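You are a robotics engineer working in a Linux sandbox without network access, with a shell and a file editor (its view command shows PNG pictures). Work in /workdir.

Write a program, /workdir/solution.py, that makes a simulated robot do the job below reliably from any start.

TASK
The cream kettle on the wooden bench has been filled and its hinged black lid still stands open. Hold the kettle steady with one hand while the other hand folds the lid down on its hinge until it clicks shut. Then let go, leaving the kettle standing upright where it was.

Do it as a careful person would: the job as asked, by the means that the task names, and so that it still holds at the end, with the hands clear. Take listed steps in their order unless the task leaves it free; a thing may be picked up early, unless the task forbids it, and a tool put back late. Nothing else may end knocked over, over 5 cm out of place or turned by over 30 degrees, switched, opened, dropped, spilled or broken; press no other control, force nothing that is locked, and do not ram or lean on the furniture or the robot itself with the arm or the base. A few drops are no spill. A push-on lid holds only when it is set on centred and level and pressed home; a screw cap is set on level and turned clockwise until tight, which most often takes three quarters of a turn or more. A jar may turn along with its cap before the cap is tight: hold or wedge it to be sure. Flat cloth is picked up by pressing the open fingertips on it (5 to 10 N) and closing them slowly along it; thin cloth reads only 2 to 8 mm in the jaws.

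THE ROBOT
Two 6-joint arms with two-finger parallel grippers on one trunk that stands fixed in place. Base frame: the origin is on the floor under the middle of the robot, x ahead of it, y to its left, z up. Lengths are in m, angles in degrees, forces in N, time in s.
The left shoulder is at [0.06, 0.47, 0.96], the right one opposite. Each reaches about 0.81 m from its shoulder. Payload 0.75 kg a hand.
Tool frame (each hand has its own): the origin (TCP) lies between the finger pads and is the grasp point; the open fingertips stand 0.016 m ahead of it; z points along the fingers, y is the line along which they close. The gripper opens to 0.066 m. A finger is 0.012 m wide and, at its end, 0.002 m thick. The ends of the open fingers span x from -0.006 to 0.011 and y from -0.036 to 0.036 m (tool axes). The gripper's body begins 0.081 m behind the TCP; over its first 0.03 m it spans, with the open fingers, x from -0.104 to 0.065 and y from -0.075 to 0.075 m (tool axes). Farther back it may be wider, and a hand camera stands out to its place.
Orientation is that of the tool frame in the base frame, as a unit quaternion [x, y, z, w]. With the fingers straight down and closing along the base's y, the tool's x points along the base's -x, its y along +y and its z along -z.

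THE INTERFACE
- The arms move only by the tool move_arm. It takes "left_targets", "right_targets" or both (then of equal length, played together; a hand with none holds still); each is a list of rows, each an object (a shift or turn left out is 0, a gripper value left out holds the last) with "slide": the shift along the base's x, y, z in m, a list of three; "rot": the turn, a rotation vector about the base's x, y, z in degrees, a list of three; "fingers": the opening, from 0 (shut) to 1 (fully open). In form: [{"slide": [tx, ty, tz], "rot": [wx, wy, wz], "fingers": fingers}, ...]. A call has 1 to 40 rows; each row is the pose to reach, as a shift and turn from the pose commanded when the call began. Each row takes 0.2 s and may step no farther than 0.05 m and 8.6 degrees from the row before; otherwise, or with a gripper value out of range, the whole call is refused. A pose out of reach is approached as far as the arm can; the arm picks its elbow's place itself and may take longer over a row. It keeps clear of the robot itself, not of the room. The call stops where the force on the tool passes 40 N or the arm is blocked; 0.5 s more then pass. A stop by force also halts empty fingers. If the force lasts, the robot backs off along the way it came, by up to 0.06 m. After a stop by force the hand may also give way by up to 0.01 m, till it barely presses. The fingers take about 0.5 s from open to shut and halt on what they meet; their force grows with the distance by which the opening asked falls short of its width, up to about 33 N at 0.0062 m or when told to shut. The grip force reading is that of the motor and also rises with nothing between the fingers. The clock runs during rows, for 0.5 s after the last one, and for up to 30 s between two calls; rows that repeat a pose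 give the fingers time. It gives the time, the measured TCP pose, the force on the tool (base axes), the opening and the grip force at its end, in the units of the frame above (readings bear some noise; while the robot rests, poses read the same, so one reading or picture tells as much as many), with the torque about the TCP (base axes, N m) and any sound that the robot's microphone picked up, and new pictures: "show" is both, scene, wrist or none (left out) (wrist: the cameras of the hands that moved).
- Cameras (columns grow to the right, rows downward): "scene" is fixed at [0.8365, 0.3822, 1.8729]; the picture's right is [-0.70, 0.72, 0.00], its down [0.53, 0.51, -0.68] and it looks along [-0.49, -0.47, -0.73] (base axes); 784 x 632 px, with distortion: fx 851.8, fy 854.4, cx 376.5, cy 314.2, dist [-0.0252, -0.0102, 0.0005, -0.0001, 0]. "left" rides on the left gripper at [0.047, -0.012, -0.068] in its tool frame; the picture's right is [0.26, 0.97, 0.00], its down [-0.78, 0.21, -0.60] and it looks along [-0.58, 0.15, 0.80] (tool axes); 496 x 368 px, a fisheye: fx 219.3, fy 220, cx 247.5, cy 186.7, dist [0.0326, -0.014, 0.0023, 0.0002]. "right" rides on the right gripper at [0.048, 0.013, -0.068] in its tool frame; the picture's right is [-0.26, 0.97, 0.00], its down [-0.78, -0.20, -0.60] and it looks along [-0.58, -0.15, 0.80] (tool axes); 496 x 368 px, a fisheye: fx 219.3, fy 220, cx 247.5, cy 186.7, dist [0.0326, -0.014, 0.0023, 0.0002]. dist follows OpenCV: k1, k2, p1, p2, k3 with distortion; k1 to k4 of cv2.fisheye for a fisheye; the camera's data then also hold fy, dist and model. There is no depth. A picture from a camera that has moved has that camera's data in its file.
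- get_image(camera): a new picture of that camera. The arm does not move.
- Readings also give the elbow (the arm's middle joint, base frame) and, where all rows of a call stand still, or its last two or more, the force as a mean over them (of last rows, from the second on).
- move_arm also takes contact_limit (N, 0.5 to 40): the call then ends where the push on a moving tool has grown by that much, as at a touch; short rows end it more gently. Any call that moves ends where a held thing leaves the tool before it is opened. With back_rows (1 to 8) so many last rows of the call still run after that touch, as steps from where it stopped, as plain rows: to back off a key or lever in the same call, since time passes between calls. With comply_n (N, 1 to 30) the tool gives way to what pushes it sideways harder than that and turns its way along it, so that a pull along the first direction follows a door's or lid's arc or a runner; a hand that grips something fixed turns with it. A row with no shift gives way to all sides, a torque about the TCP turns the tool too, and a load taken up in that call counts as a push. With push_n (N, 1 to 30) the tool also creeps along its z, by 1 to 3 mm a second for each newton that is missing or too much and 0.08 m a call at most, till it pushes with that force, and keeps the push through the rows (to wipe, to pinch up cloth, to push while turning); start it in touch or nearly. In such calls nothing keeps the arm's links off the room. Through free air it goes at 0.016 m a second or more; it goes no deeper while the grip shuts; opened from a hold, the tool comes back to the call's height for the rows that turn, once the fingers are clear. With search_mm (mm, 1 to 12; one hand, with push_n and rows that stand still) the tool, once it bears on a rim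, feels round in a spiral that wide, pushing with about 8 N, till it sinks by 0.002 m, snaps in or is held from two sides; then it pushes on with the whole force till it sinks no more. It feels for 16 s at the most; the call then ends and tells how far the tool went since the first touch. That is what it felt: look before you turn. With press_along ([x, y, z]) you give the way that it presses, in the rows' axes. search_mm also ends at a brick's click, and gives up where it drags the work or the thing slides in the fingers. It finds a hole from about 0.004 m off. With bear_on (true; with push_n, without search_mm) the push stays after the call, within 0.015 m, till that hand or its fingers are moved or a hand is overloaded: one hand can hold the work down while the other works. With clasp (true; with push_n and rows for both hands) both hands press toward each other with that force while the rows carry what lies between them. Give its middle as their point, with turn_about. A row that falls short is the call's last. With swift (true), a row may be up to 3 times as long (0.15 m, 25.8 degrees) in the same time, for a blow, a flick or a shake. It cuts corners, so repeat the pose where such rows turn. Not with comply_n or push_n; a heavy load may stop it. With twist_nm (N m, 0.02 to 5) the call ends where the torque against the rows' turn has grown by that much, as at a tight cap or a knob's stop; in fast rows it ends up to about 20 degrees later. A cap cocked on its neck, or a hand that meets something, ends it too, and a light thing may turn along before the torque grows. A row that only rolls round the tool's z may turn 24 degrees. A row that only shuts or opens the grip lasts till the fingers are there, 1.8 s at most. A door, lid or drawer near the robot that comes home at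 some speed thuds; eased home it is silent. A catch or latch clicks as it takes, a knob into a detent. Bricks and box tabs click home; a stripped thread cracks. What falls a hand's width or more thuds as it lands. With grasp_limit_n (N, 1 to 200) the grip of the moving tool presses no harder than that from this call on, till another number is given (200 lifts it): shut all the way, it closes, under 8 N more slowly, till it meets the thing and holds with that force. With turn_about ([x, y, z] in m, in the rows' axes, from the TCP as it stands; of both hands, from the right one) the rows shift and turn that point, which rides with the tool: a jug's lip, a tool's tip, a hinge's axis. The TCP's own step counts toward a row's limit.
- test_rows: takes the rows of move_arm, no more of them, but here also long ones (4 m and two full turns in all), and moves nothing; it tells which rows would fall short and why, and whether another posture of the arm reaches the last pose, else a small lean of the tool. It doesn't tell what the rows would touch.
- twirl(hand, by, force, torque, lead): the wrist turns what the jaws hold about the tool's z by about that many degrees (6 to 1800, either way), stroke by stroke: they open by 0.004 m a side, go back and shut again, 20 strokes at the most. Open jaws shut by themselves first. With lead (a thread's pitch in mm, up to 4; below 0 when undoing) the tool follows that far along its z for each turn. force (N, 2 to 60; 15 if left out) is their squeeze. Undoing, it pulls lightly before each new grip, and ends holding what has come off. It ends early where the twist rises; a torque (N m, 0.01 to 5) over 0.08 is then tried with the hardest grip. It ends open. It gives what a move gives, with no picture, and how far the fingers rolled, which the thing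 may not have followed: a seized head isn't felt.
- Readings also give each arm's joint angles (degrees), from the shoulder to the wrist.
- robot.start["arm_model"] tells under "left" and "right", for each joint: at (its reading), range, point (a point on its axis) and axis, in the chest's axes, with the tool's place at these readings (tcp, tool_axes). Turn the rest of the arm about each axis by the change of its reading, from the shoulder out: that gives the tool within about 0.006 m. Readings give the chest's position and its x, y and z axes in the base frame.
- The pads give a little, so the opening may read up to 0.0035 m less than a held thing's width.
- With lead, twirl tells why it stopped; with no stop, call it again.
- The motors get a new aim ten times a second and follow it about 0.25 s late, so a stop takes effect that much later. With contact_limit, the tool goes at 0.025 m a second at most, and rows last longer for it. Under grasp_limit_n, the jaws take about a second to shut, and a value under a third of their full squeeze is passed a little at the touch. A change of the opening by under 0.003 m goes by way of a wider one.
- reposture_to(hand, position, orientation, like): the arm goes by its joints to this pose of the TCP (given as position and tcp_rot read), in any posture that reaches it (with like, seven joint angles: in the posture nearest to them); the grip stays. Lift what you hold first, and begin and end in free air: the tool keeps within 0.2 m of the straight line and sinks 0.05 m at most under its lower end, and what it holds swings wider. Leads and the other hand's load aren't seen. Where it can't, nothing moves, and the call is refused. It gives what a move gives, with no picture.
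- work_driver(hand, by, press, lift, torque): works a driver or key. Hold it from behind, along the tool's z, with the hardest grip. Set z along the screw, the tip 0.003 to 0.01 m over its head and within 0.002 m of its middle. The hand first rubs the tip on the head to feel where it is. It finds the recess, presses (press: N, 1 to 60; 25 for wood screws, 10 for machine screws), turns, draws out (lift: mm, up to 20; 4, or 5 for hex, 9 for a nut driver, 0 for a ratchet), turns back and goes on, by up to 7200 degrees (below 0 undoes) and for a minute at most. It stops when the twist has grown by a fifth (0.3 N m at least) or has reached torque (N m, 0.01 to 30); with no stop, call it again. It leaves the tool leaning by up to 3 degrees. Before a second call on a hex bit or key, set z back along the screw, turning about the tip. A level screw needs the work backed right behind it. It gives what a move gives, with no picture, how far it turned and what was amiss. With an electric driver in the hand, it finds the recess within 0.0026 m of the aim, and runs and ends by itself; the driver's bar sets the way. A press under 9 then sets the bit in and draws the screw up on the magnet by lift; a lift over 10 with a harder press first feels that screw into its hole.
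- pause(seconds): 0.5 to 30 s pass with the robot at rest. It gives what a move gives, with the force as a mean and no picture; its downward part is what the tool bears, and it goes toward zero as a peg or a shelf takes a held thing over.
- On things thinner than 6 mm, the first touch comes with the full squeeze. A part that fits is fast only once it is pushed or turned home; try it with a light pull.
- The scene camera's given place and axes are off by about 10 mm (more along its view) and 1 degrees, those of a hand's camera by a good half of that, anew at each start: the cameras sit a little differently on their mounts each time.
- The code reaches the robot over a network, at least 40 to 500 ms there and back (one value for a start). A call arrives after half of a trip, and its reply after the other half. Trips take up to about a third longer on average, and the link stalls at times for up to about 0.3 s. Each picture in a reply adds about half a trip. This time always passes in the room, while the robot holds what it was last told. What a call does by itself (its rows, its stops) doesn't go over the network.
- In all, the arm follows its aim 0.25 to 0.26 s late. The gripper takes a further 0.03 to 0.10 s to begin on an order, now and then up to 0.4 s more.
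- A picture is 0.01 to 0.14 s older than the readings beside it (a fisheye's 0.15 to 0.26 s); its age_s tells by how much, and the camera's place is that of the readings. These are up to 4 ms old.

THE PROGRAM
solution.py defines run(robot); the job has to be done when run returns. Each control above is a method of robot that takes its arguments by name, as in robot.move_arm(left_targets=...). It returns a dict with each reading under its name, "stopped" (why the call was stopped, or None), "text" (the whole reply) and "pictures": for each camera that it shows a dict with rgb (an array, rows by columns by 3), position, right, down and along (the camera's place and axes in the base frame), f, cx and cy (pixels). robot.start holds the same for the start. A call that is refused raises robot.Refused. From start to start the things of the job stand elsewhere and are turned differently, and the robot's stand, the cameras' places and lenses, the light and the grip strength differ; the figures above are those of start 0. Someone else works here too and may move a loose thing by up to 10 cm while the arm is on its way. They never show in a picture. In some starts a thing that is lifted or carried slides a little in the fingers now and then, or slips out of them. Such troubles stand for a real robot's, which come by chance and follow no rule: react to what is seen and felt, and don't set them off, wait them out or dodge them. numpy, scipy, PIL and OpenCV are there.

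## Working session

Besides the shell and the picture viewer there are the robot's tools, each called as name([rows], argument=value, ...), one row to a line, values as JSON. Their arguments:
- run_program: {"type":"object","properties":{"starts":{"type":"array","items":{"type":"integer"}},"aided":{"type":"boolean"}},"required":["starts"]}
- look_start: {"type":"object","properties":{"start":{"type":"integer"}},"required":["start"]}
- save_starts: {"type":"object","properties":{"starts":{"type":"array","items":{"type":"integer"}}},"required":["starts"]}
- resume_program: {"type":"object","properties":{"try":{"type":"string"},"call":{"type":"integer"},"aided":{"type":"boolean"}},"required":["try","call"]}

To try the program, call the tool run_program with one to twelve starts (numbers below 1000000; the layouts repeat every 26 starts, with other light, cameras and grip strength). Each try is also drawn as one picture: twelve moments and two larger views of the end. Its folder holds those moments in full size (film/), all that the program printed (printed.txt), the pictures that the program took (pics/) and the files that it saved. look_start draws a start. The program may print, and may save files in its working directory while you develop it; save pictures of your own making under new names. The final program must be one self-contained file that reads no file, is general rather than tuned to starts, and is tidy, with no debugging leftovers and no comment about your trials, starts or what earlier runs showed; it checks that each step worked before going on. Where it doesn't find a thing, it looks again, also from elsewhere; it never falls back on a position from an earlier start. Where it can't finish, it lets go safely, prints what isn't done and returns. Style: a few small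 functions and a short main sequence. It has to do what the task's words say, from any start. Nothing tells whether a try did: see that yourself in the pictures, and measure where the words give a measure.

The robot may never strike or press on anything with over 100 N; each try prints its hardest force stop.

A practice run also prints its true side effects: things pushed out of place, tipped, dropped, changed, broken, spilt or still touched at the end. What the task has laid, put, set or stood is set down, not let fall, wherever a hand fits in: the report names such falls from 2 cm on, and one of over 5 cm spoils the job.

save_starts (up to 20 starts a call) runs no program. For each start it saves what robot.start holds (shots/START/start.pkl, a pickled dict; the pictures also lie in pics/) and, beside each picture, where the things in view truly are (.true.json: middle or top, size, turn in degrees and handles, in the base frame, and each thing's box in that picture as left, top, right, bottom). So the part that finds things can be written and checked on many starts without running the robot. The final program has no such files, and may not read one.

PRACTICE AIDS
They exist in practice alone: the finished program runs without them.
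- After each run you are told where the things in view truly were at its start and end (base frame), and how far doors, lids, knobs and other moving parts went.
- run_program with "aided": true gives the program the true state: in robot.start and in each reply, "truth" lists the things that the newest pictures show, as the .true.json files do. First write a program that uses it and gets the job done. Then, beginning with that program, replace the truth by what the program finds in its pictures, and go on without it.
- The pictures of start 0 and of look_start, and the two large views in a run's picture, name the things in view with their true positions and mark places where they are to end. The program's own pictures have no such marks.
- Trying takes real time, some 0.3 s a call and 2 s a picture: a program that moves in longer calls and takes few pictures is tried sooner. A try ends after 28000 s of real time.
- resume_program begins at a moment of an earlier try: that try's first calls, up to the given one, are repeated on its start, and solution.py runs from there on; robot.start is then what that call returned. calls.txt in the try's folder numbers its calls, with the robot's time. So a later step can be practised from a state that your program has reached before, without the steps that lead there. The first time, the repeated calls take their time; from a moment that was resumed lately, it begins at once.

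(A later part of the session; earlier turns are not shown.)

View /workdir/runs/018_start133/film.png

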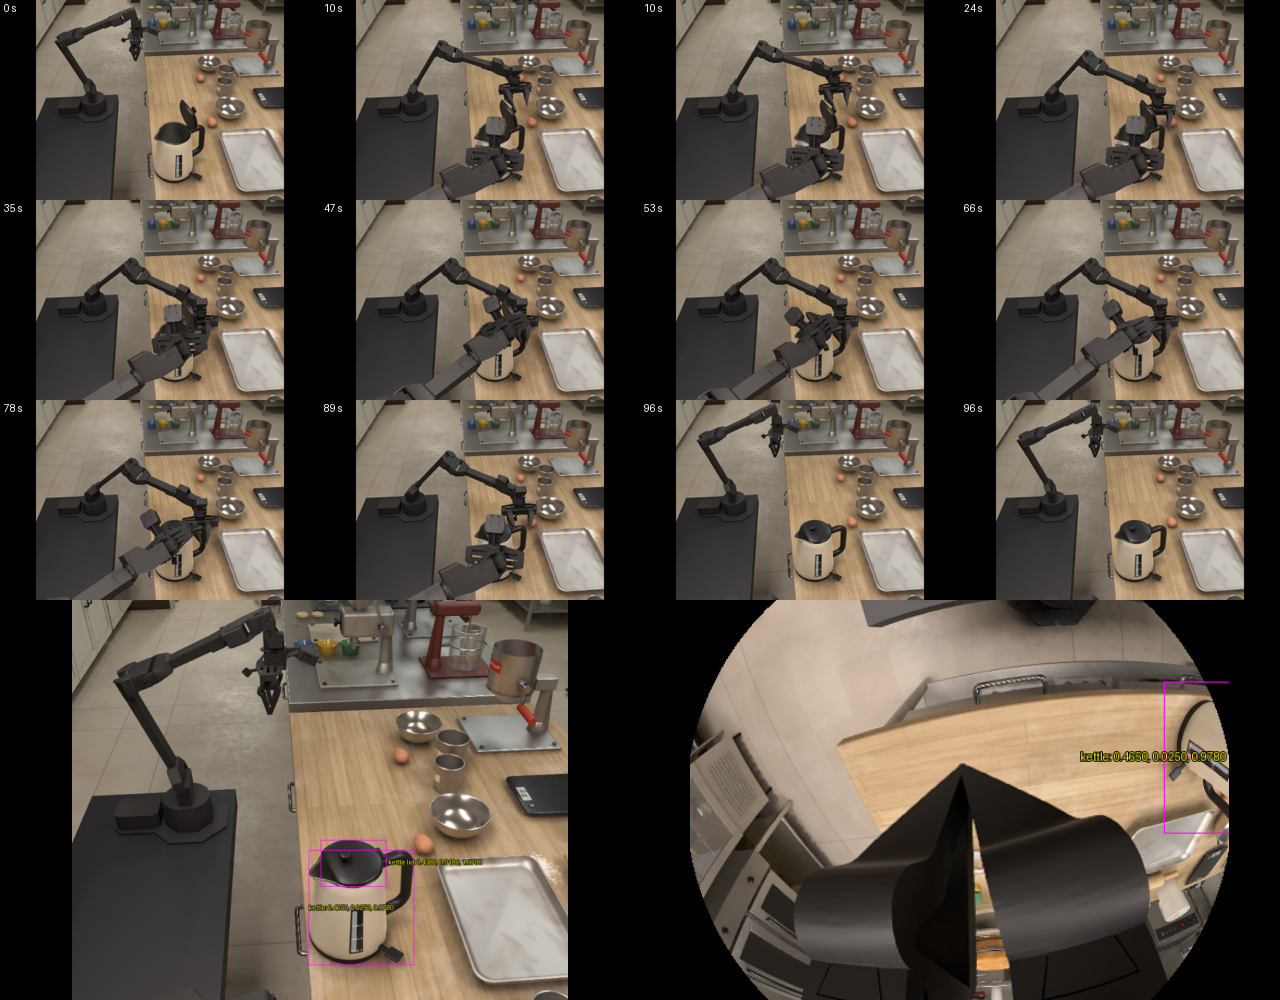

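```bash
cd /workdir; ls runs/018_start133 runs/018_start133/pics; cut -c1-150 runs/018_start133/calls.txt | sed -n 1,70p
```

```text
runs/018_start133:
calls.txt
film
film.png
pics
printed.txt
solution.py

runs/018_start133/pics:
000_left.json
000_left.png
000_right.json
000_right.png
000_scene.json
000_scene.png
001_scene.json
001_scene.png
004_scene.json
004_scene.png
005_left.json
005_left.png
009_left.json
009_left.png
012_left.json
012_left.png
018_right.json
018_right.png
024_right.json
024_right.png
048_right.json
048_right.png
062_right.json
062_right.png
074_scene.json
074_scene.png
1 0.1 s get_image
2 10.2 s move_arm
3 10.4 s get_image
4 16.2 s get_image
5 19.1 s move_arm
6 21.0 s move_arm
7 21.2 s get_image
8 24.0 s move_arm
9 24.2 s get_image
10 26.2 s move_arm
11 27.6 s move_arm
12 28.9 s move_arm
13 30.3 s move_arm
14 30.5 s get_image
15 33.7 s move_arm
16 35.3 s move_arm
17 37.0 s move_arm
18 38.5 s move_arm
19 38.8 s get_image
20 40.7 s move_arm
21 42.0 s move_arm
22 43.4 s move_arm
23 44.7 s move_arm
24 45.7 s move_arm
25 46.8 s move_arm
26 47.9 s move_arm
27 49.0 s move_arm
28 50.2 s move_arm
29 51.4 s move_arm
30 52.6 s move_arm
31 53.7 s move_arm
32 55.0 s move_arm
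33 56.1 s move_arm
34 57.3 s move_arm
35 58.4 s move_arm
36 59.6 s move_arm
37 60.7 s move_arm
38 62.6 s move_arm
39 62.9 s get_image
40 65.5 s move_arm
41 67.2 s move_arm
42 68.3 s move_arm
43 69.2 s move_arm
44 73.0 s move_arm
45 74.1 s move_arm
46 75.5 s move_arm
47 77.0 s move_arm
48 78.1 s move_arm
49 80.2 s move_arm
50 80.4 s get_image
51 83.2 s move_arm
52 84.4 s move_arm
53 85.5 s move_arm
54 86.8 s move_arm
55 88.2 s move_arm
56 89.3 s move_arm
57 91.0 s move_arm
58 95.5 s move_arm
59 95.7 s get_image
```

run_program(starts=[142,143,144,145,146,147,148,149,150,151,152,153])

```text
start 142: the program ran to its end; ended at 89 s after 57 calls; force stops 0; side effects: none; picture: runs/019_start142/film.png
truly, at the start (base frame, m): kettle middle [0.448, -0.067, 0.978], turned -98.0 degrees; kettle lid middle [0.445, -0.089, 1.136], turned to 81.8 degrees (shut 0.0, open 82.0)
truly, at the end (base frame, m): kettle middle [0.446, -0.067, 0.978], turned -99.0 degrees; kettle lid middle [0.451, -0.039, 1.079], turned to -0.0 degrees (shut 0.0, open 82.0)
truly, parts that move: kettle lid turns from 0 (shut) to 82 (open) degrees: 81.8 at the start, -0 to 81.9 on the way, -0 at the end; kettle switch turns from 0 (shut) to 14 (open) degrees: 0 at the start, 0 to 0 on the way, 0 at the end; bakers bench drawer slides from 0 (shut) to 352 (open) mm: 0 at the start, 0 to 0 on the way, 0 at the end
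The lid is shut and the kettle stands where it was.

start 143: the program ran to its end; ended at 91 s after 62 calls; force stops 0; side effects: none; picture: runs/019_start143/film.png
truly, at the start (base frame, m): kettle middle [0.465, -0.02, 0.978], turned 69.0 degrees; kettle lid middle [0.472, 0.001, 1.136], turned to 81.8 degrees (shut 0.0, open 82.0); egg middle [0.645, 0.35, 0.901], turned 110.0 degrees
truly, at the end (base frame, m): kettle middle [0.466, -0.02, 0.978], turned 69.0 degrees; kettle lid middle [0.455, -0.046, 1.079], turned to -0.0 degrees (shut 0.0, open 82.0)
truly, parts that move: kettle lid turns from 0 (shut) to 82 (open) degrees: 81.8 at the start, -0 to 81.8 on the way, -0 at the end; kettle switch turns from 0 (shut) to 14 (open) degrees: 0 at the start, 0 to 0 on the way, 0 at the end; bakers bench drawer slides from 0 (shut) to 352 (open) mm: 0 at the start, 0 to 0 on the way, 0 at the end
The lid is shut and the kettle stands where it was.

start 144: the program ran to its end; ended at 95 s after 61 calls; force stops 0; side effects: none; picture: runs/019_start144/film.png
truly, at the start (base frame, m): kettle middle [0.454, 0.109, 0.978], turned 160.0 degrees; kettle lid middle [0.434, 0.115, 1.136], turned to 81.8 degrees (shut 0.0, open 82.0); kettle switch middle [0.464, 0.208, 0.902], turned to 0.0 degrees (shut 0.0, open 14.0); egg middle [0.595, 0.35, 0.901], turned 110.0 degrees; pastry brush middle [0.62, -0.465, 0.885], turned 90.0 degrees
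truly, at the end (base frame, m): kettle middle [0.455, 0.106, 0.978], turned 162.0 degrees; kettle lid middle [0.481, 0.096, 1.079], turned to -0.0 degrees (shut 0.0, open 82.0); kettle switch middle [0.463, 0.205, 0.902], turned to 0.0 degrees (shut 0.0, open 14.0); egg middle [0.595, 0.35, 0.901], turned 110.0 degrees; pastry brush middle [0.62, -0.465, 0.885], turned 90.0 degrees
truly, parts that move: kettle lid turns from 0 (shut) to 82 (open) degrees: 81.8 at the start, -0 to 81.8 on the way, -0 at the end; kettle switch turns from 0 (shut) to 14 (open) degrees: 0 at the start, 0 to 0 on the way, 0 at the end; bakers bench drawer slides from 0 (shut) to 352 (open) mm: 0 at the start, 0 to 0 on the way, 0 at the end
The lid is shut and the kettle stands where it was.

start 145: the program ran to its end; ended at 107 s after 62 calls; force stops 0; side effects: none; picture: runs/019_start145/film.png
truly, at the start (base frame, m): kettle middle [0.362, -0.021, 0.978], turned -85.0 degrees; kettle lid middle [0.364, -0.043, 1.136], turned to 81.8 degrees (shut 0.0, open 82.0); pastry brush middle [0.62, -0.515, 0.885], turned 90.0 degrees
truly, at the end (base frame, m): kettle middle [0.362, -0.021, 0.978], turned -85.0 degrees; kettle lid middle [0.36, 0.007, 1.079], turned to -0.0 degrees (shut 0.0, open 82.0); pastry brush middle [0.62, -0.515, 0.885], turned 90.0 degrees; egg middle [0.595, 0.3, 0.901], turned 110.0 degrees
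truly, parts that move: kettle lid turns from 0 (shut) to 82 (open) degrees: 81.8 at the start, -0 to 81.9 on the way, -0 at the end; kettle switch turns from 0 (shut) to 14 (open) degrees: 0 at the start, 0 to 0 on the way, 0 at the end; bakers bench drawer slides from 0 (shut) to 352 (open) mm: 0 at the start, 0 to 0 on the way, 0 at the end
The lid is shut and the kettle stands where it was.

start 146: the program ran to its end; ended at 106 s after 62 calls; force stops 0; side effects: none; picture: runs/019_start146/film.png
truly, at the start (base frame, m): kettle middle [0.425, -0.017, 0.978], turned 85.0 degrees; kettle lid middle [0.427, 0.005, 1.136], turned to 81.8 degrees (shut 0.0, open 82.0); pastry brush middle [0.62, -0.515, 0.885], turned 90.0 degrees; egg middle [0.595, 0.3, 0.901], turned 110.0 degrees
truly, at the end (base frame, m): kettle middle [0.426, -0.018, 0.978], turned 83.0 degrees; kettle lid middle [0.423, -0.045, 1.079], turned to -0.0 degrees (shut 0.0, open 82.0); pastry brush middle [0.62, -0.515, 0.885], turned 90.0 degrees; egg middle [0.595, 0.3, 0.901], turned 110.0 degrees
truly, parts that move: kettle lid turns from 0 (shut) to 82 (open) degrees: 81.8 at the start, -0 to 81.9 on the way, -0 at the end; kettle switch turns from 0 (shut) to 14 (open) degrees: 0 at the start, 0 to 0 on the way, 0 at the end; bakers bench drawer slides from 0 (shut) to 352 (open) mm: 0 at the start, 0 to 0 on the way, 0 at the end
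The lid is shut and the kettle stands where it was.

start 147: the program ran to its end; ended at 88 s after 64 calls; force stops 0; side effects: none; picture: runs/019_start147/film.png
truly, at the start (base frame, m): kettle middle [0.413, -0.07, 0.978], turned -124.0 degrees; kettle lid middle [0.401, -0.088, 1.136], turned to 81.8 degrees (shut 0.0, open 82.0); pastry brush middle [0.62, -0.565, 0.885], turned 90.0 degrees; egg middle [0.62, 0.64, 0.901], turned 110.0 degrees; egg middle [0.595, 0.25, 0.901], turned 110.0 degrees
truly, at the end (base frame, m): kettle middle [0.416, -0.07, 0.978], turned -123.0 degrees; kettle lid middle [0.431, -0.047, 1.079], turned to -0.0 degrees (shut 0.0, open 82.0); pastry brush middle [0.62, -0.565, 0.885], turned 90.0 degrees
truly, parts that move: kettle lid turns from 0 (shut) to 82 (open) degrees: 81.8 at the start, -0 to 81.8 on the way, -0 at the end; kettle switch turns from 0 (shut) to 14 (open) degrees: 0 at the start, 0 to 0 on the way, 0 at the end; bakers bench drawer slides from 0 (shut) to 352 (open) mm: 0 at the start, 0 to 0 on the way, 0 at the end
The lid is shut and the kettle stands where it was.

start 148: the program ran to its end; ended at 102 s after 56 calls; force stops 0; side effects: none; picture: runs/019_start148/film.png
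truly, at the start (base frame, m): kettle middle [0.507, 0.014, 0.978], turned 153.0 degrees; kettle lid middle [0.487, 0.024, 1.136], turned to 81.8 degrees (shut 0.0, open 82.0); egg middle [0.645, 0.35, 0.901], turned 110.0 degrees
truly, at the end (base frame, m): kettle middle [0.508, 0.014, 0.978], turned 152.0 degrees; kettle lid middle [0.532, 0.001, 1.079], turned to -0.0 degrees (shut 0.0, open 82.0)
truly, parts that move: kettle lid turns from 0 (shut) to 82 (open) degrees: 81.8 at the start, -0 to 81.9 on the way, -0 at the end; kettle switch turns from 0 (shut) to 14 (open) degrees: 0 at the start, 0 to 0 on the way, 0 at the end; bakers bench drawer slides from 0 (shut) to 352 (open) mm: 0 at the start, 0 to 0 on the way, 0 at the end
The lid is shut and the kettle stands where it was.

start 149: the program ran to its end; ended at 88 s after 61 calls; force stops 0; side effects: none; picture: runs/019_start149/film.png
truly, at the start (base frame, m): kettle middle [0.408, -0.09, 0.978], turned 166.0 degrees; kettle lid middle [0.387, -0.085, 1.136], turned to 81.8 degrees (shut 0.0, open 82.0); pastry brush middle [0.62, -0.515, 0.885], turned 90.0 degrees; egg middle [0.595, 0.3, 0.901], turned 110.0 degrees
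truly, at the end (base frame, m): kettle middle [0.408, -0.092, 0.978], turned 168.0 degrees; kettle lid middle [0.436, -0.098, 1.079], turned to -0.0 degrees (shut 0.0, open 82.0); pastry brush middle [0.62, -0.515, 0.885], turned 90.0 degrees; egg middle [0.595, 0.3, 0.901], turned 110.0 degrees
truly, parts that move: kettle lid turns from 0 (shut) to 82 (open) degrees: 81.8 at the start, -0 to 81.8 on the way, -0 at the end; kettle switch turns from 0 (shut) to 14 (open) degrees: 0 at the start, 0 to 0 on the way, 0 at the end; bakers bench drawer slides from 0 (shut) to 352 (open) mm: 0 at the start, 0 to 0 on the way, 0 at the end
The lid is shut and the kettle stands where it was.

start 150: the program ran to its end; ended at 97 s after 57 calls; force stops 0; side effects: none; picture: runs/019_start150/film.png
truly, at the start (base frame, m): kettle middle [0.465, -0.008, 0.978], turned 175.0 degrees; kettle lid middle [0.443, -0.007, 1.136], turned to 81.8 degrees (shut 0.0, open 82.0); pastry brush middle [0.62, -0.515, 0.885], turned 90.0 degrees; egg middle [0.595, 0.3, 0.901], turned 110.0 degrees
truly, at the end (base frame, m): kettle middle [0.465, -0.007, 0.978], turned 174.0 degrees; kettle lid middle [0.492, -0.01, 1.079], turned to -0.0 degrees (shut 0.0, open 82.0); pastry brush middle [0.62, -0.515, 0.885], turned 90.0 degrees; egg middle [0.595, 0.3, 0.901], turned 110.0 degrees
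truly, parts that move: kettle lid turns from 0 (shut) to 82 (open) degrees: 81.8 at the start, -0 to 81.9 on the way, -0 at the end; kettle switch turns from 0 (shut) to 14 (open) degrees: 0 at the start, 0 to 0 on the way, 0 at the end; bakers bench drawer slides from 0 (shut) to 352 (open) mm: 0 at the start, 0 to 0 on the way, 0 at the end
The lid is shut and the kettle stands where it was.

start 151: the program ran to its end; ended at 91 s after 62 calls; force stops 0; side effects: none; picture: runs/019_start151/film.png
truly, at the start (base frame, m): kettle middle [0.455, -0.066, 0.978], turned 58.0 degrees; kettle lid middle [0.465, -0.048, 1.136], turned to 81.8 degrees (shut 0.0, open 82.0)
truly, at the end (base frame, m): kettle middle [0.456, -0.067, 0.978], turned 57.0 degrees; kettle lid middle [0.44, -0.09, 1.079], turned to -0.0 degrees (shut 0.0, open 82.0)
truly, parts that move: kettle lid turns from 0 (shut) to 82 (open) degrees: 81.8 at the start, -0 to 81.8 on the way, -0 at the end; kettle switch turns from 0 (shut) to 14 (open) degrees: 0 at the start, 0 to 0 on the way, 0 at the end; bakers bench drawer slides from 0 (shut) to 352 (open) mm: 0 at the start, 0 to 0 on the way, 0 at the end
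The lid is shut and the kettle stands where it was.

start 152: the program ran to its end; ended at 101 s after 58 calls; force stops 0; side effects: none; picture: runs/019_start152/film.png
truly, at the start (base frame, m): kettle middle [0.533, 0.027, 0.978], turned -75.0 degrees; kettle lid middle [0.539, 0.006, 1.136], turned to 81.8 degrees (shut 0.0, open 82.0)
truly, at the end (base frame, m): kettle middle [0.534, 0.027, 0.978], turned -75.0 degrees; kettle lid middle [0.527, 0.054, 1.079], turned to -0.0 degrees (shut 0.0, open 82.0)
truly, parts that move: kettle lid turns from 0 (shut) to 82 (open) degrees: 81.8 at the start, -0 to 81.8 on the way, -0 at the end; kettle switch turns from 0 (shut) to 14 (open) degrees: 0 at the start, 0 to 0 on the way, 0 at the end; bakers bench drawer slides from 0 (shut) to 352 (open) mm: 0 at the start, 0 to 0 on the way, 0 at the end
The lid is shut and the kettle stands where it was.

start 153: the program ran to its end; ended at 104 s after 61 calls; force stops 0; side effects: none; picture: runs/019_start153/film.png
truly, at the start (base frame, m): kettle middle [0.445, -0.002, 0.978], turned 161.0 degrees; kettle lid middle [0.425, 0.005, 1.136], turned to 81.8 degrees (shut 0.0, open 82.0); pastry brush middle [0.62, -0.565, 0.885], turned 90.0 degrees; egg middle [0.62, 0.64, 0.901], turned 110.0 degrees; egg middle [0.595, 0.25, 0.901], turned 110.0 degrees
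truly, at the end (base frame, m): kettle middle [0.445, -0.004, 0.978], turned 163.0 degrees; kettle lid middle [0.471, -0.013, 1.079], turned to -0.0 degrees (shut 0.0, open 82.0); pastry brush middle [0.62, -0.565, 0.885], turned 90.0 degrees
truly, parts that move: kettle lid turns from 0 (shut) to 82 (open) degrees: 81.8 at the start, -0 to 81.9 on the way, -0 at the end; kettle switch turns from 0 (shut) to 14 (open) degrees: 0 at the start, 0 to 0 on the way, 0 at the end; bakers bench drawer slides from 0 (shut) to 352 (open) mm: 0 at the start, 0 to 0 on the way, 0 at the end
The lid is shut and the kettle stands where it was.
```

run_program(starts=[154,155,4711,20483,77777,131313,250001,390017,512345,678901,834567,999983])

```text
start 154: the program ran to its end; ended at 92 s after 60 calls; force stops 0; side effects: none; picture: runs/020_start154/film.png
truly, at the start (base frame, m): kettle middle [0.439, -0.104, 0.978], turned 6.0 degrees; kettle lid middle [0.461, -0.101, 1.136], turned to 81.8 degrees (shut 0.0, open 82.0); kettle switch middle [0.473, -0.197, 0.902], turned to 0.0 degrees (shut 0.0, open 14.0); pastry brush middle [0.62, -0.565, 0.885], turned 90.0 degrees; egg middle [0.62, 0.64, 0.901], turned 110.0 degrees
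truly, at the end (base frame, m): kettle middle [0.442, -0.104, 0.978], turned 8.0 degrees; kettle lid middle [0.414, -0.108, 1.079], turned to -0.0 degrees (shut 0.0, open 82.0); kettle switch middle [0.48, -0.196, 0.902], turned to 0.0 degrees (shut 0.0, open 14.0); pastry brush middle [0.62, -0.565, 0.885], turned 90.0 degrees
truly, parts that move: kettle lid turns from 0 (shut) to 82 (open) degrees: 81.8 at the start, -0 to 81.9 on the way, -0 at the end; kettle switch turns from 0 (shut) to 14 (open) degrees: 0 at the start, 0 to 0 on the way, 0 at the end; bakers bench drawer slides from 0 (shut) to 352 (open) mm: 0 at the start, 0 to 0 on the way, 0 at the end
The lid is shut and the kettle stands where it was.

start 155: the program ran to its end; ended at 93 s after 55 calls; force stops 0; side effects: none; picture: runs/020_start155/film.png
truly, at the start (base frame, m): kettle middle [0.45, 0.037, 0.978], turned 138.0 degrees; kettle lid middle [0.433, 0.051, 1.136], turned to 81.8 degrees (shut 0.0, open 82.0)
truly, at the end (base frame, m): kettle middle [0.45, 0.035, 0.978], turned 139.0 degrees; kettle lid middle [0.471, 0.016, 1.079], turned to -0.0 degrees (shut 0.0, open 82.0)
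truly, parts that move: kettle lid turns from 0 (shut) to 82 (open) degrees: 81.8 at the start, -0 to 81.8 on the way, -0 at the end; kettle switch turns from 0 (shut) to 14 (open) degrees: 0 at the start, 0 to 0 on the way, 0 at the end; bakers bench drawer slides from 0 (shut) to 352 (open) mm: 0 at the start, 0 to 0 on the way, 0 at the end
The lid is shut and the kettle stands where it was.

start 4711: the program ran to its end; ended at 105 s after 60 calls; force stops 0; side effects: none; picture: runs/020_start4711/film.png
truly, at the start (base frame, m): kettle middle [0.444, -0.014, 0.978], turned -110.0 degrees; kettle lid middle [0.438, -0.034, 1.136], turned to 81.8 degrees (shut 0.0, open 82.0); egg middle [0.595, 0.35, 0.901], turned 110.0 degrees; pastry brush middle [0.62, -0.465, 0.885], turned 90.0 degrees
truly, at the end (base frame, m): kettle middle [0.447, -0.014, 0.978], turned -108.0 degrees; kettle lid middle [0.456, 0.013, 1.079], turned to -0.0 degrees (shut 0.0, open 82.0); egg middle [0.595, 0.35, 0.901], turned 110.0 degrees; pastry brush middle [0.62, -0.465, 0.885], turned 90.0 degrees
truly, parts that move: kettle lid turns from 0 (shut) to 82 (open) degrees: 81.8 at the start, -0 to 81.8 on the way, -0 at the end; kettle switch turns from 0 (shut) to 14 (open) degrees: 0 at the start, 0 to 0 on the way, 0 at the end; bakers bench drawer slides from 0 (shut) to 352 (open) mm: 0 at the start, 0 to 0 on the way, 0 at the end
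The lid is shut and the kettle stands where it was.

start 20483: the program ran to its end; ended at 101 s after 61 calls; force stops 0; side effects: none; picture: runs/020_start20483/film.png
truly, at the start (base frame, m): kettle middle [0.455, -0.066, 0.978], turned 58.0 degrees; kettle lid middle [0.465, -0.048, 1.136], turned to 81.8 degrees (shut 0.0, open 82.0)
truly, at the end (base frame, m): kettle middle [0.458, -0.066, 0.978], turned 56.0 degrees; kettle lid middle [0.441, -0.088, 1.079], turned to -0.0 degrees (shut 0.0, open 82.0)
truly, parts that move: kettle lid turns from 0 (shut) to 82 (open) degrees: 81.8 at the start, -0 to 81.9 on the way, -0 at the end; kettle switch turns from 0 (shut) to 14 (open) degrees: 0 at the start, 0 to 0 on the way, 0 at the end; bakers bench drawer slides from 0 (shut) to 352 (open) mm: 0 at the start, 0 to 0 on the way, 0 at the end
The lid is shut and the kettle stands where it was.

start 77777: the program ran to its end; ended at 111 s after 62 calls; force stops 0; side effects: none; picture: runs/020_start77777/film.png
truly, at the start (base frame, m): kettle middle [0.448, 0.049, 0.978], turned 125.0 degrees; kettle lid middle [0.435, 0.066, 1.136], turned to 81.8 degrees (shut 0.0, open 82.0)
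truly, at the end (base frame, m): kettle middle [0.448, 0.048, 0.978], turned 125.0 degrees; kettle lid middle [0.464, 0.025, 1.079], turned to -0.0 degrees (shut 0.0, open 82.0)
truly, parts that move: kettle lid turns from 0 (shut) to 82 (open) degrees: 81.8 at the start, -0 to 81.9 on the way, -0 at the end; kettle switch turns from 0 (shut) to 14 (open) degrees: 0 at the start, 0 to 0 on the way, 0 at the end; bakers bench drawer slides from 0 (shut) to 352 (open) mm: 0 at the start, 0 to 0 on the way, 0 at the end
The lid is shut and the kettle stands where it was.

start 131313: the program ran to its end; ended at 109 s after 63 calls; force stops 0; side effects: none; picture: runs/020_start131313/film.png
truly, at the start (base frame, m): kettle middle [0.465, -0.02, 0.978], turned 69.0 degrees; kettle lid middle [0.472, 0.001, 1.136], turned to 81.8 degrees (shut 0.0, open 82.0); egg middle [0.645, 0.35, 0.901], turned 110.0 degrees
truly, at the end (base frame, m): kettle middle [0.469, -0.02, 0.978], turned 66.0 degrees; kettle lid middle [0.457, -0.045, 1.079], turned to -0.0 degrees (shut 0.0, open 82.0)
truly, parts that move: kettle lid turns from 0 (shut) to 82 (open) degrees: 81.8 at the start, -0 to 81.8 on the way, -0 at the end; bakers bench drawer slides from 0 (shut) to 352 (open) mm: 0 at the start, 0 to 0 on the way, 0 at the end; kettle switch turns from 0 (shut) to 14 (open) degrees: 0 at the start, 0 to 0 on the way, 0 at the end
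The lid is shut and the kettle stands where it was.

start 250001: the program ran to its end; ended at 165 s after 98 calls; force stops 0; side effects: none; picture: runs/020_start250001/film.png
truly, at the start (base frame, m): kettle middle [0.448, 0.049, 0.978], turned 125.0 degrees; kettle lid middle [0.435, 0.066, 1.136], turned to 81.8 degrees (shut 0.0, open 82.0)
truly, at the end (base frame, m): kettle middle [0.454, 0.048, 0.978], turned 122.0 degrees; kettle lid middle [0.468, 0.024, 1.079], turned to -0.0 degrees (shut 0.0, open 82.0)
truly, parts that move: kettle lid turns from 0 (shut) to 82 (open) degrees: 81.8 at the start, -0 to 81.8 on the way, -0 at the end; kettle switch turns from 0 (shut) to 14 (open) degrees: 0 at the start, 0 to 0 on the way, 0 at the end; bakers bench drawer slides from 0 (shut) to 352 (open) mm: 0 at the start, 0 to 0 on the way, 0 at the end
Trouble: the lid still stands open.
The lid is shut and the kettle stands where it was.

start 390017: the program ran to its end; ended at 106 s after 62 calls; force stops 0; side effects: none; picture: runs/020_start390017/film.png
truly, at the start (base frame, m): kettle middle [0.413, -0.07, 0.978], turned -124.0 degrees; kettle lid middle [0.401, -0.088, 1.136], turned to 81.8 degrees (shut 0.0, open 82.0); pastry brush middle [0.62, -0.565, 0.885], turned 90.0 degrees; egg middle [0.62, 0.64, 0.901], turned 110.0 degrees; egg middle [0.595, 0.25, 0.901], turned 110.0 degrees
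truly, at the end (base frame, m): kettle middle [0.414, -0.069, 0.978], turned -124.0 degrees; kettle lid middle [0.43, -0.046, 1.079], turned to -0.0 degrees (shut 0.0, open 82.0); pastry brush middle [0.62, -0.565, 0.885], turned 90.0 degrees
truly, parts that move: kettle lid turns from 0 (shut) to 82 (open) degrees: 81.8 at the start, -0 to 81.8 on the way, -0 at the end; kettle switch turns from 0 (shut) to 14 (open) degrees: 0 at the start, 0 to 0 on the way, 0 at the end; bakers bench drawer slides from 0 (shut) to 352 (open) mm: 0 at the start, 0 to 0 on the way, 0 at the end
The lid is shut and the kettle stands where it was.

start 512345: the program ran to its end; ended at 103 s after 61 calls; force stops 0; side effects: none; picture: runs/020_start512345/film.png
truly, at the start (base frame, m): kettle middle [0.362, -0.021, 0.978], turned -85.0 degrees; kettle lid middle [0.364, -0.043, 1.136], turned to 81.8 degrees (shut 0.0, open 82.0); pastry brush middle [0.62, -0.515, 0.885], turned 90.0 degrees
truly, at the end (base frame, m): kettle middle [0.362, -0.021, 0.978], turned -85.0 degrees; kettle lid middle [0.36, 0.007, 1.079], turned to -0.0 degrees (shut 0.0, open 82.0); pastry brush middle [0.62, -0.515, 0.885], turned 90.0 degrees; egg middle [0.595, 0.3, 0.901], turned 110.0 degrees
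truly, parts that move: kettle lid turns from 0 (shut) to 82 (open) degrees: 81.8 at the start, -0 to 81.8 on the way, -0 at the end; kettle switch turns from 0 (shut) to 14 (open) degrees: 0 at the start, 0 to 0 on the way, 0 at the end; bakers bench drawer slides from 0 (shut) to 352 (open) mm: 0 at the start, 0 to 0 on the way, 0 at the end
The lid is shut and the kettle stands where it was.

start 678901: the program ran to its end; ended at 107 s after 58 calls; force stops 0; side effects: none; picture: runs/020_start678901/film.png
truly, at the start (base frame, m): kettle middle [0.362, -0.021, 0.978], turned -85.0 degrees; kettle lid middle [0.364, -0.043, 1.136], turned to 81.8 degrees (shut 0.0, open 82.0); pastry brush middle [0.62, -0.515, 0.885], turned 90.0 degrees; egg middle [0.595, 0.3, 0.901], turned 110.0 degrees
truly, at the end (base frame, m): kettle middle [0.362, -0.021, 0.978], turned -85.0 degrees; kettle lid middle [0.36, 0.007, 1.079], turned to -0.0 degrees (shut 0.0, open 82.0); pastry brush middle [0.62, -0.515, 0.885], turned 90.0 degrees; egg middle [0.595, 0.3, 0.901], turned 110.0 degrees
truly, parts that move: kettle lid turns from 0 (shut) to 82 (open) degrees: 81.8 at the start, -0 to 81.8 on the way, -0 at the end; kettle switch turns from 0 (shut) to 14 (open) degrees: 0 at the start, 0 to 0 on the way, 0 at the end; bakers bench drawer slides from 0 (shut) to 352 (open) mm: 0 at the start, 0 to 0 on the way, 0 at the end
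The lid is shut and the kettle stands where it was.

start 834567: the program ran to its end; ended at 102 s after 62 calls; force stops 0; side effects: none; picture: runs/020_start834567/film.png
truly, at the start (base frame, m): kettle middle [0.408, -0.09, 0.978], turned 166.0 degrees; kettle lid middle [0.387, -0.085, 1.136], turned to 81.8 degrees (shut 0.0, open 82.0); pastry brush middle [0.62, -0.515, 0.885], turned 90.0 degrees; egg middle [0.595, 0.3, 0.901], turned 110.0 degrees
truly, at the end (base frame, m): kettle middle [0.409, -0.09, 0.978], turned 167.0 degrees; kettle lid middle [0.436, -0.097, 1.079], turned to -0.0 degrees (shut 0.0, open 82.0); pastry brush middle [0.62, -0.515, 0.885], turned 90.0 degrees; egg middle [0.595, 0.3, 0.901], turned 110.0 degrees
truly, parts that move: kettle lid turns from 0 (shut) to 82 (open) degrees: 81.8 at the start, -0 to 81.9 on the way, -0 at the end; kettle switch turns from 0 (shut) to 14 (open) degrees: 0 at the start, 0 to 0 on the way, 0 at the end; bakers bench drawer slides from 0 (shut) to 352 (open) mm: 0 at the start, 0 to 0 on the way, 0 at the end
The lid is shut and the kettle stands where it was.

start 999983: the program ran to its end; ended at 104 s after 57 calls; force stops 0; side effects: none; picture: runs/020_start999983/film.png
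truly, at the start (base frame, m): kettle middle [0.445, -0.002, 0.978], turned 161.0 degrees; kettle lid middle [0.425, 0.005, 1.136], turned to 81.8 degrees (shut 0.0, open 82.0); pastry brush middle [0.62, -0.565, 0.885], turned 90.0 degrees; egg middle [0.62, 0.64, 0.901], turned 110.0 degrees; egg middle [0.595, 0.25, 0.901], turned 110.0 degrees
truly, at the end (base frame, m): kettle middle [0.444, -0.004, 0.978], turned 163.0 degrees; kettle lid middle [0.471, -0.012, 1.079], turned to -0.0 degrees (shut 0.0, open 82.0); pastry brush middle [0.62, -0.565, 0.885], turned 90.0 degrees
truly, parts that move: kettle lid turns from 0 (shut) to 82 (open) degrees: 81.8 at the start, -0 to 81.9 on the way, -0 at the end; kettle switch turns from 0 (shut) to 14 (open) degrees: 0 at the start, 0 to 0 on the way, 0 at the end; bakers bench drawer slides from 0 (shut) to 352 (open) mm: 0 at the start, 0 to 0 on the way, 0 at the end
The lid is shut and the kettle stands where it was.
```

```bash
cd /workdir && md5sum solution.py && cat > dev/lastpics.py <<'EOF'
import glob,sys,cv2,numpy as np
ds=sorted(glob.glob(f'/workdir/runs/{sys.argv[1]}*'),key=lambda d:int(d.split('start')[1]));ims=[]
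for d in ds:
    f=sorted(glob.glob(d+'/pics/*_left.png')+glob.glob(d+'/pics/*_right.png'))[-1]
    im=cv2.imread(f)[::-1,::-1].copy();cv2.putText(im,d.split('_')[-1]+' '+f.split('/')[-1][4:-4],(5,360),0,.6,(0,255,255),2);ims.append(im)
cv2.imwrite('/workdir/dev/m1.png',np.vstack([np.hstack(ims[i:i+4]) for i in range(0,12,4)]))
EOF
python3 dev/lastpics.py 020; cat runs/01[89]*/printed.txt runs/020*/printed.txt | sort | uniq -c
```

```text
a9d72639ed273bdfdc5139bcbb3cc98e  solution.py
     36 The lid is shut and the kettle stands where it was.
      1 Trouble: the lid still stands open.
```

View /workdir/dev/m1.png

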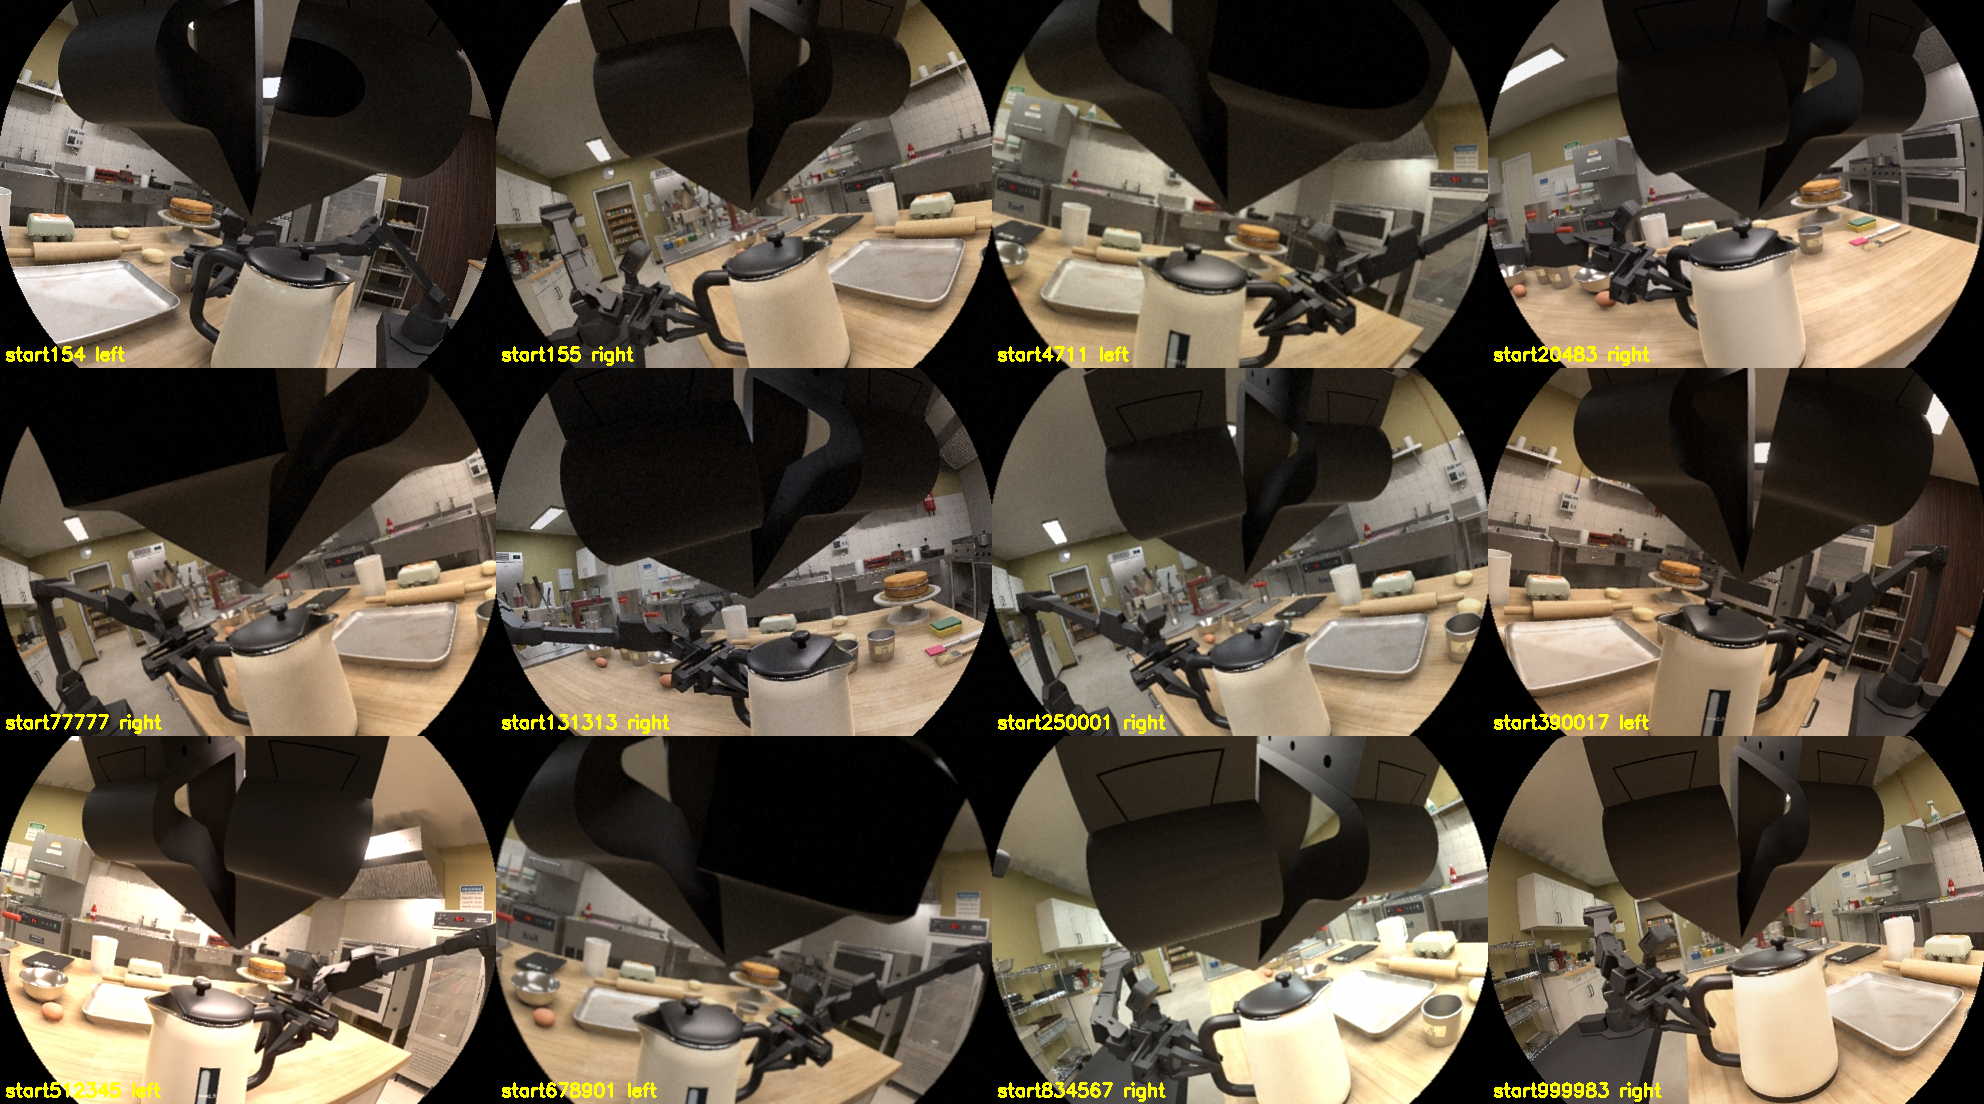

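View /workdir/runs/020_start250001/film.png

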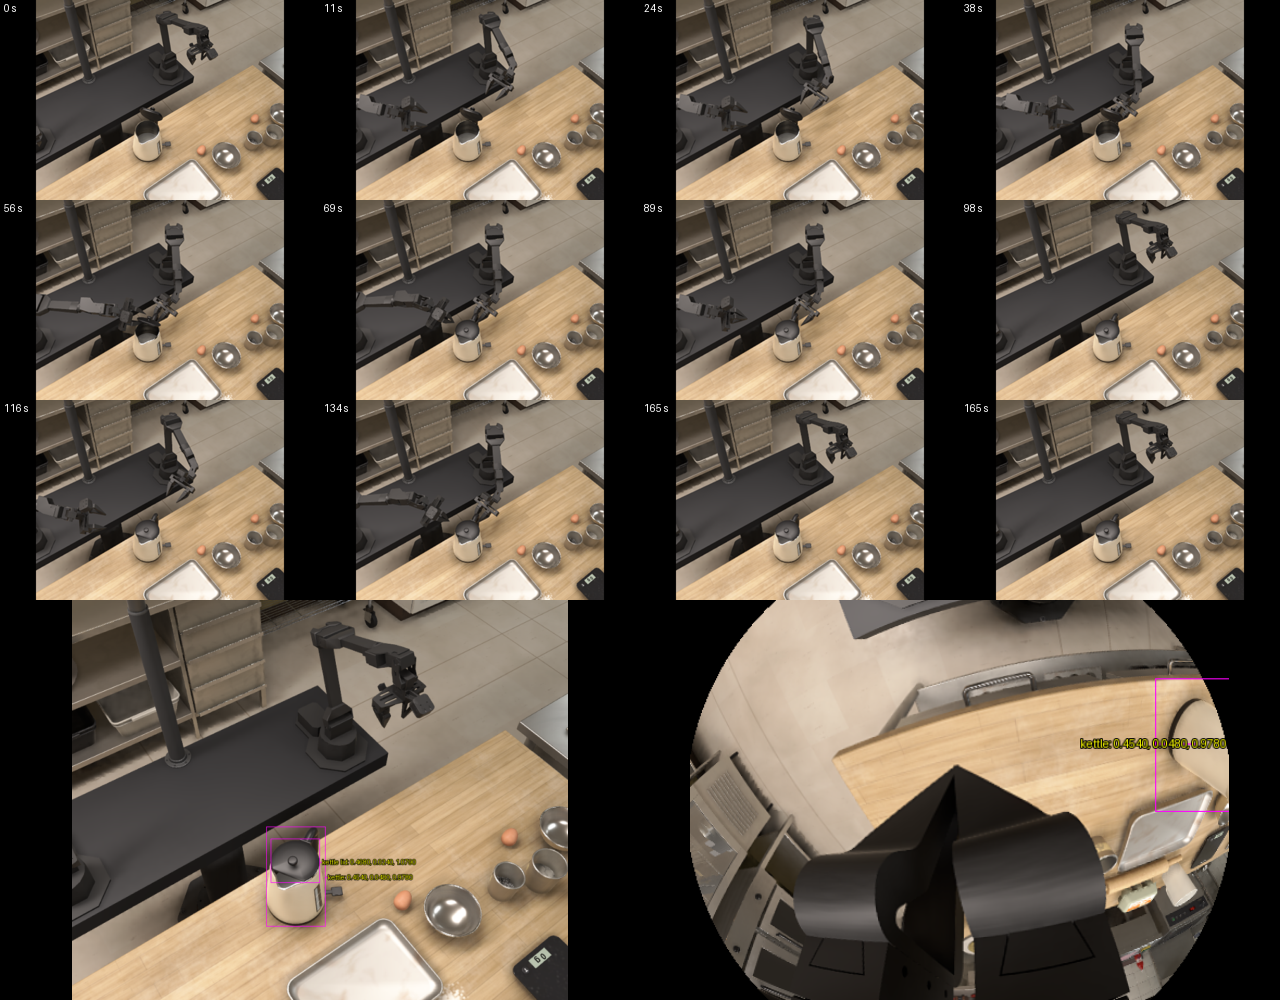

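```bash
cd /workdir && ls runs/020_start250001/pics/*.png | xargs -n1 basename | tr '\n' ' '; grep get_image runs/020_start250001/calls.txt | tr '\n' ';'; python3 - <<'EOF'
import glob,cv2,numpy as np
fs=sorted(glob.glob('/workdir/runs/020_start250001/pics/*_right.png'))[1:];ims=[]
for f in fs:
    im=cv2.imread(f)[::-1,::-1].copy();cv2.putText(im,f.split('/')[-1],(5,360),0,.6,(0,255,255),2);ims.append(im)
while len(ims)%4: ims.append(ims[0]*0)
cv2.imwrite('/workdir/dev/m1.png',np.vstack([np.hstack(ims[i:i+4]) for i in range(0,len(ims),4)]))
EOF
```

```text
000_left.png 000_right.png 000_scene.png 001_scene.png 004_scene.png 005_left.png 011_left.png 014_left.png 020_right.png 026_right.png 051_right.png 066_right.png 077_scene.png 080_scene.png 081_left.png 085_left.png 088_left.png 093_right.png 096_right.png 109_right.png 119_scene.png 1 0.1 s get_image;3 11.2 s get_image;4 18.6 s get_image;8 24.2 s get_image;11 28.2 s get_image;16 34.0 s get_image;21 43.2 s get_image;42 66.2 s get_image;54 83.6 s get_image;63 98.2 s get_image;65 108.8 s get_image;66 116.1 s get_image;69 120.0 s get_image;71 123.2 s get_image;76 129.2 s get_image;78 133.8 s get_image;90 151.0 s get_image;98 164.9 s get_image;
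```

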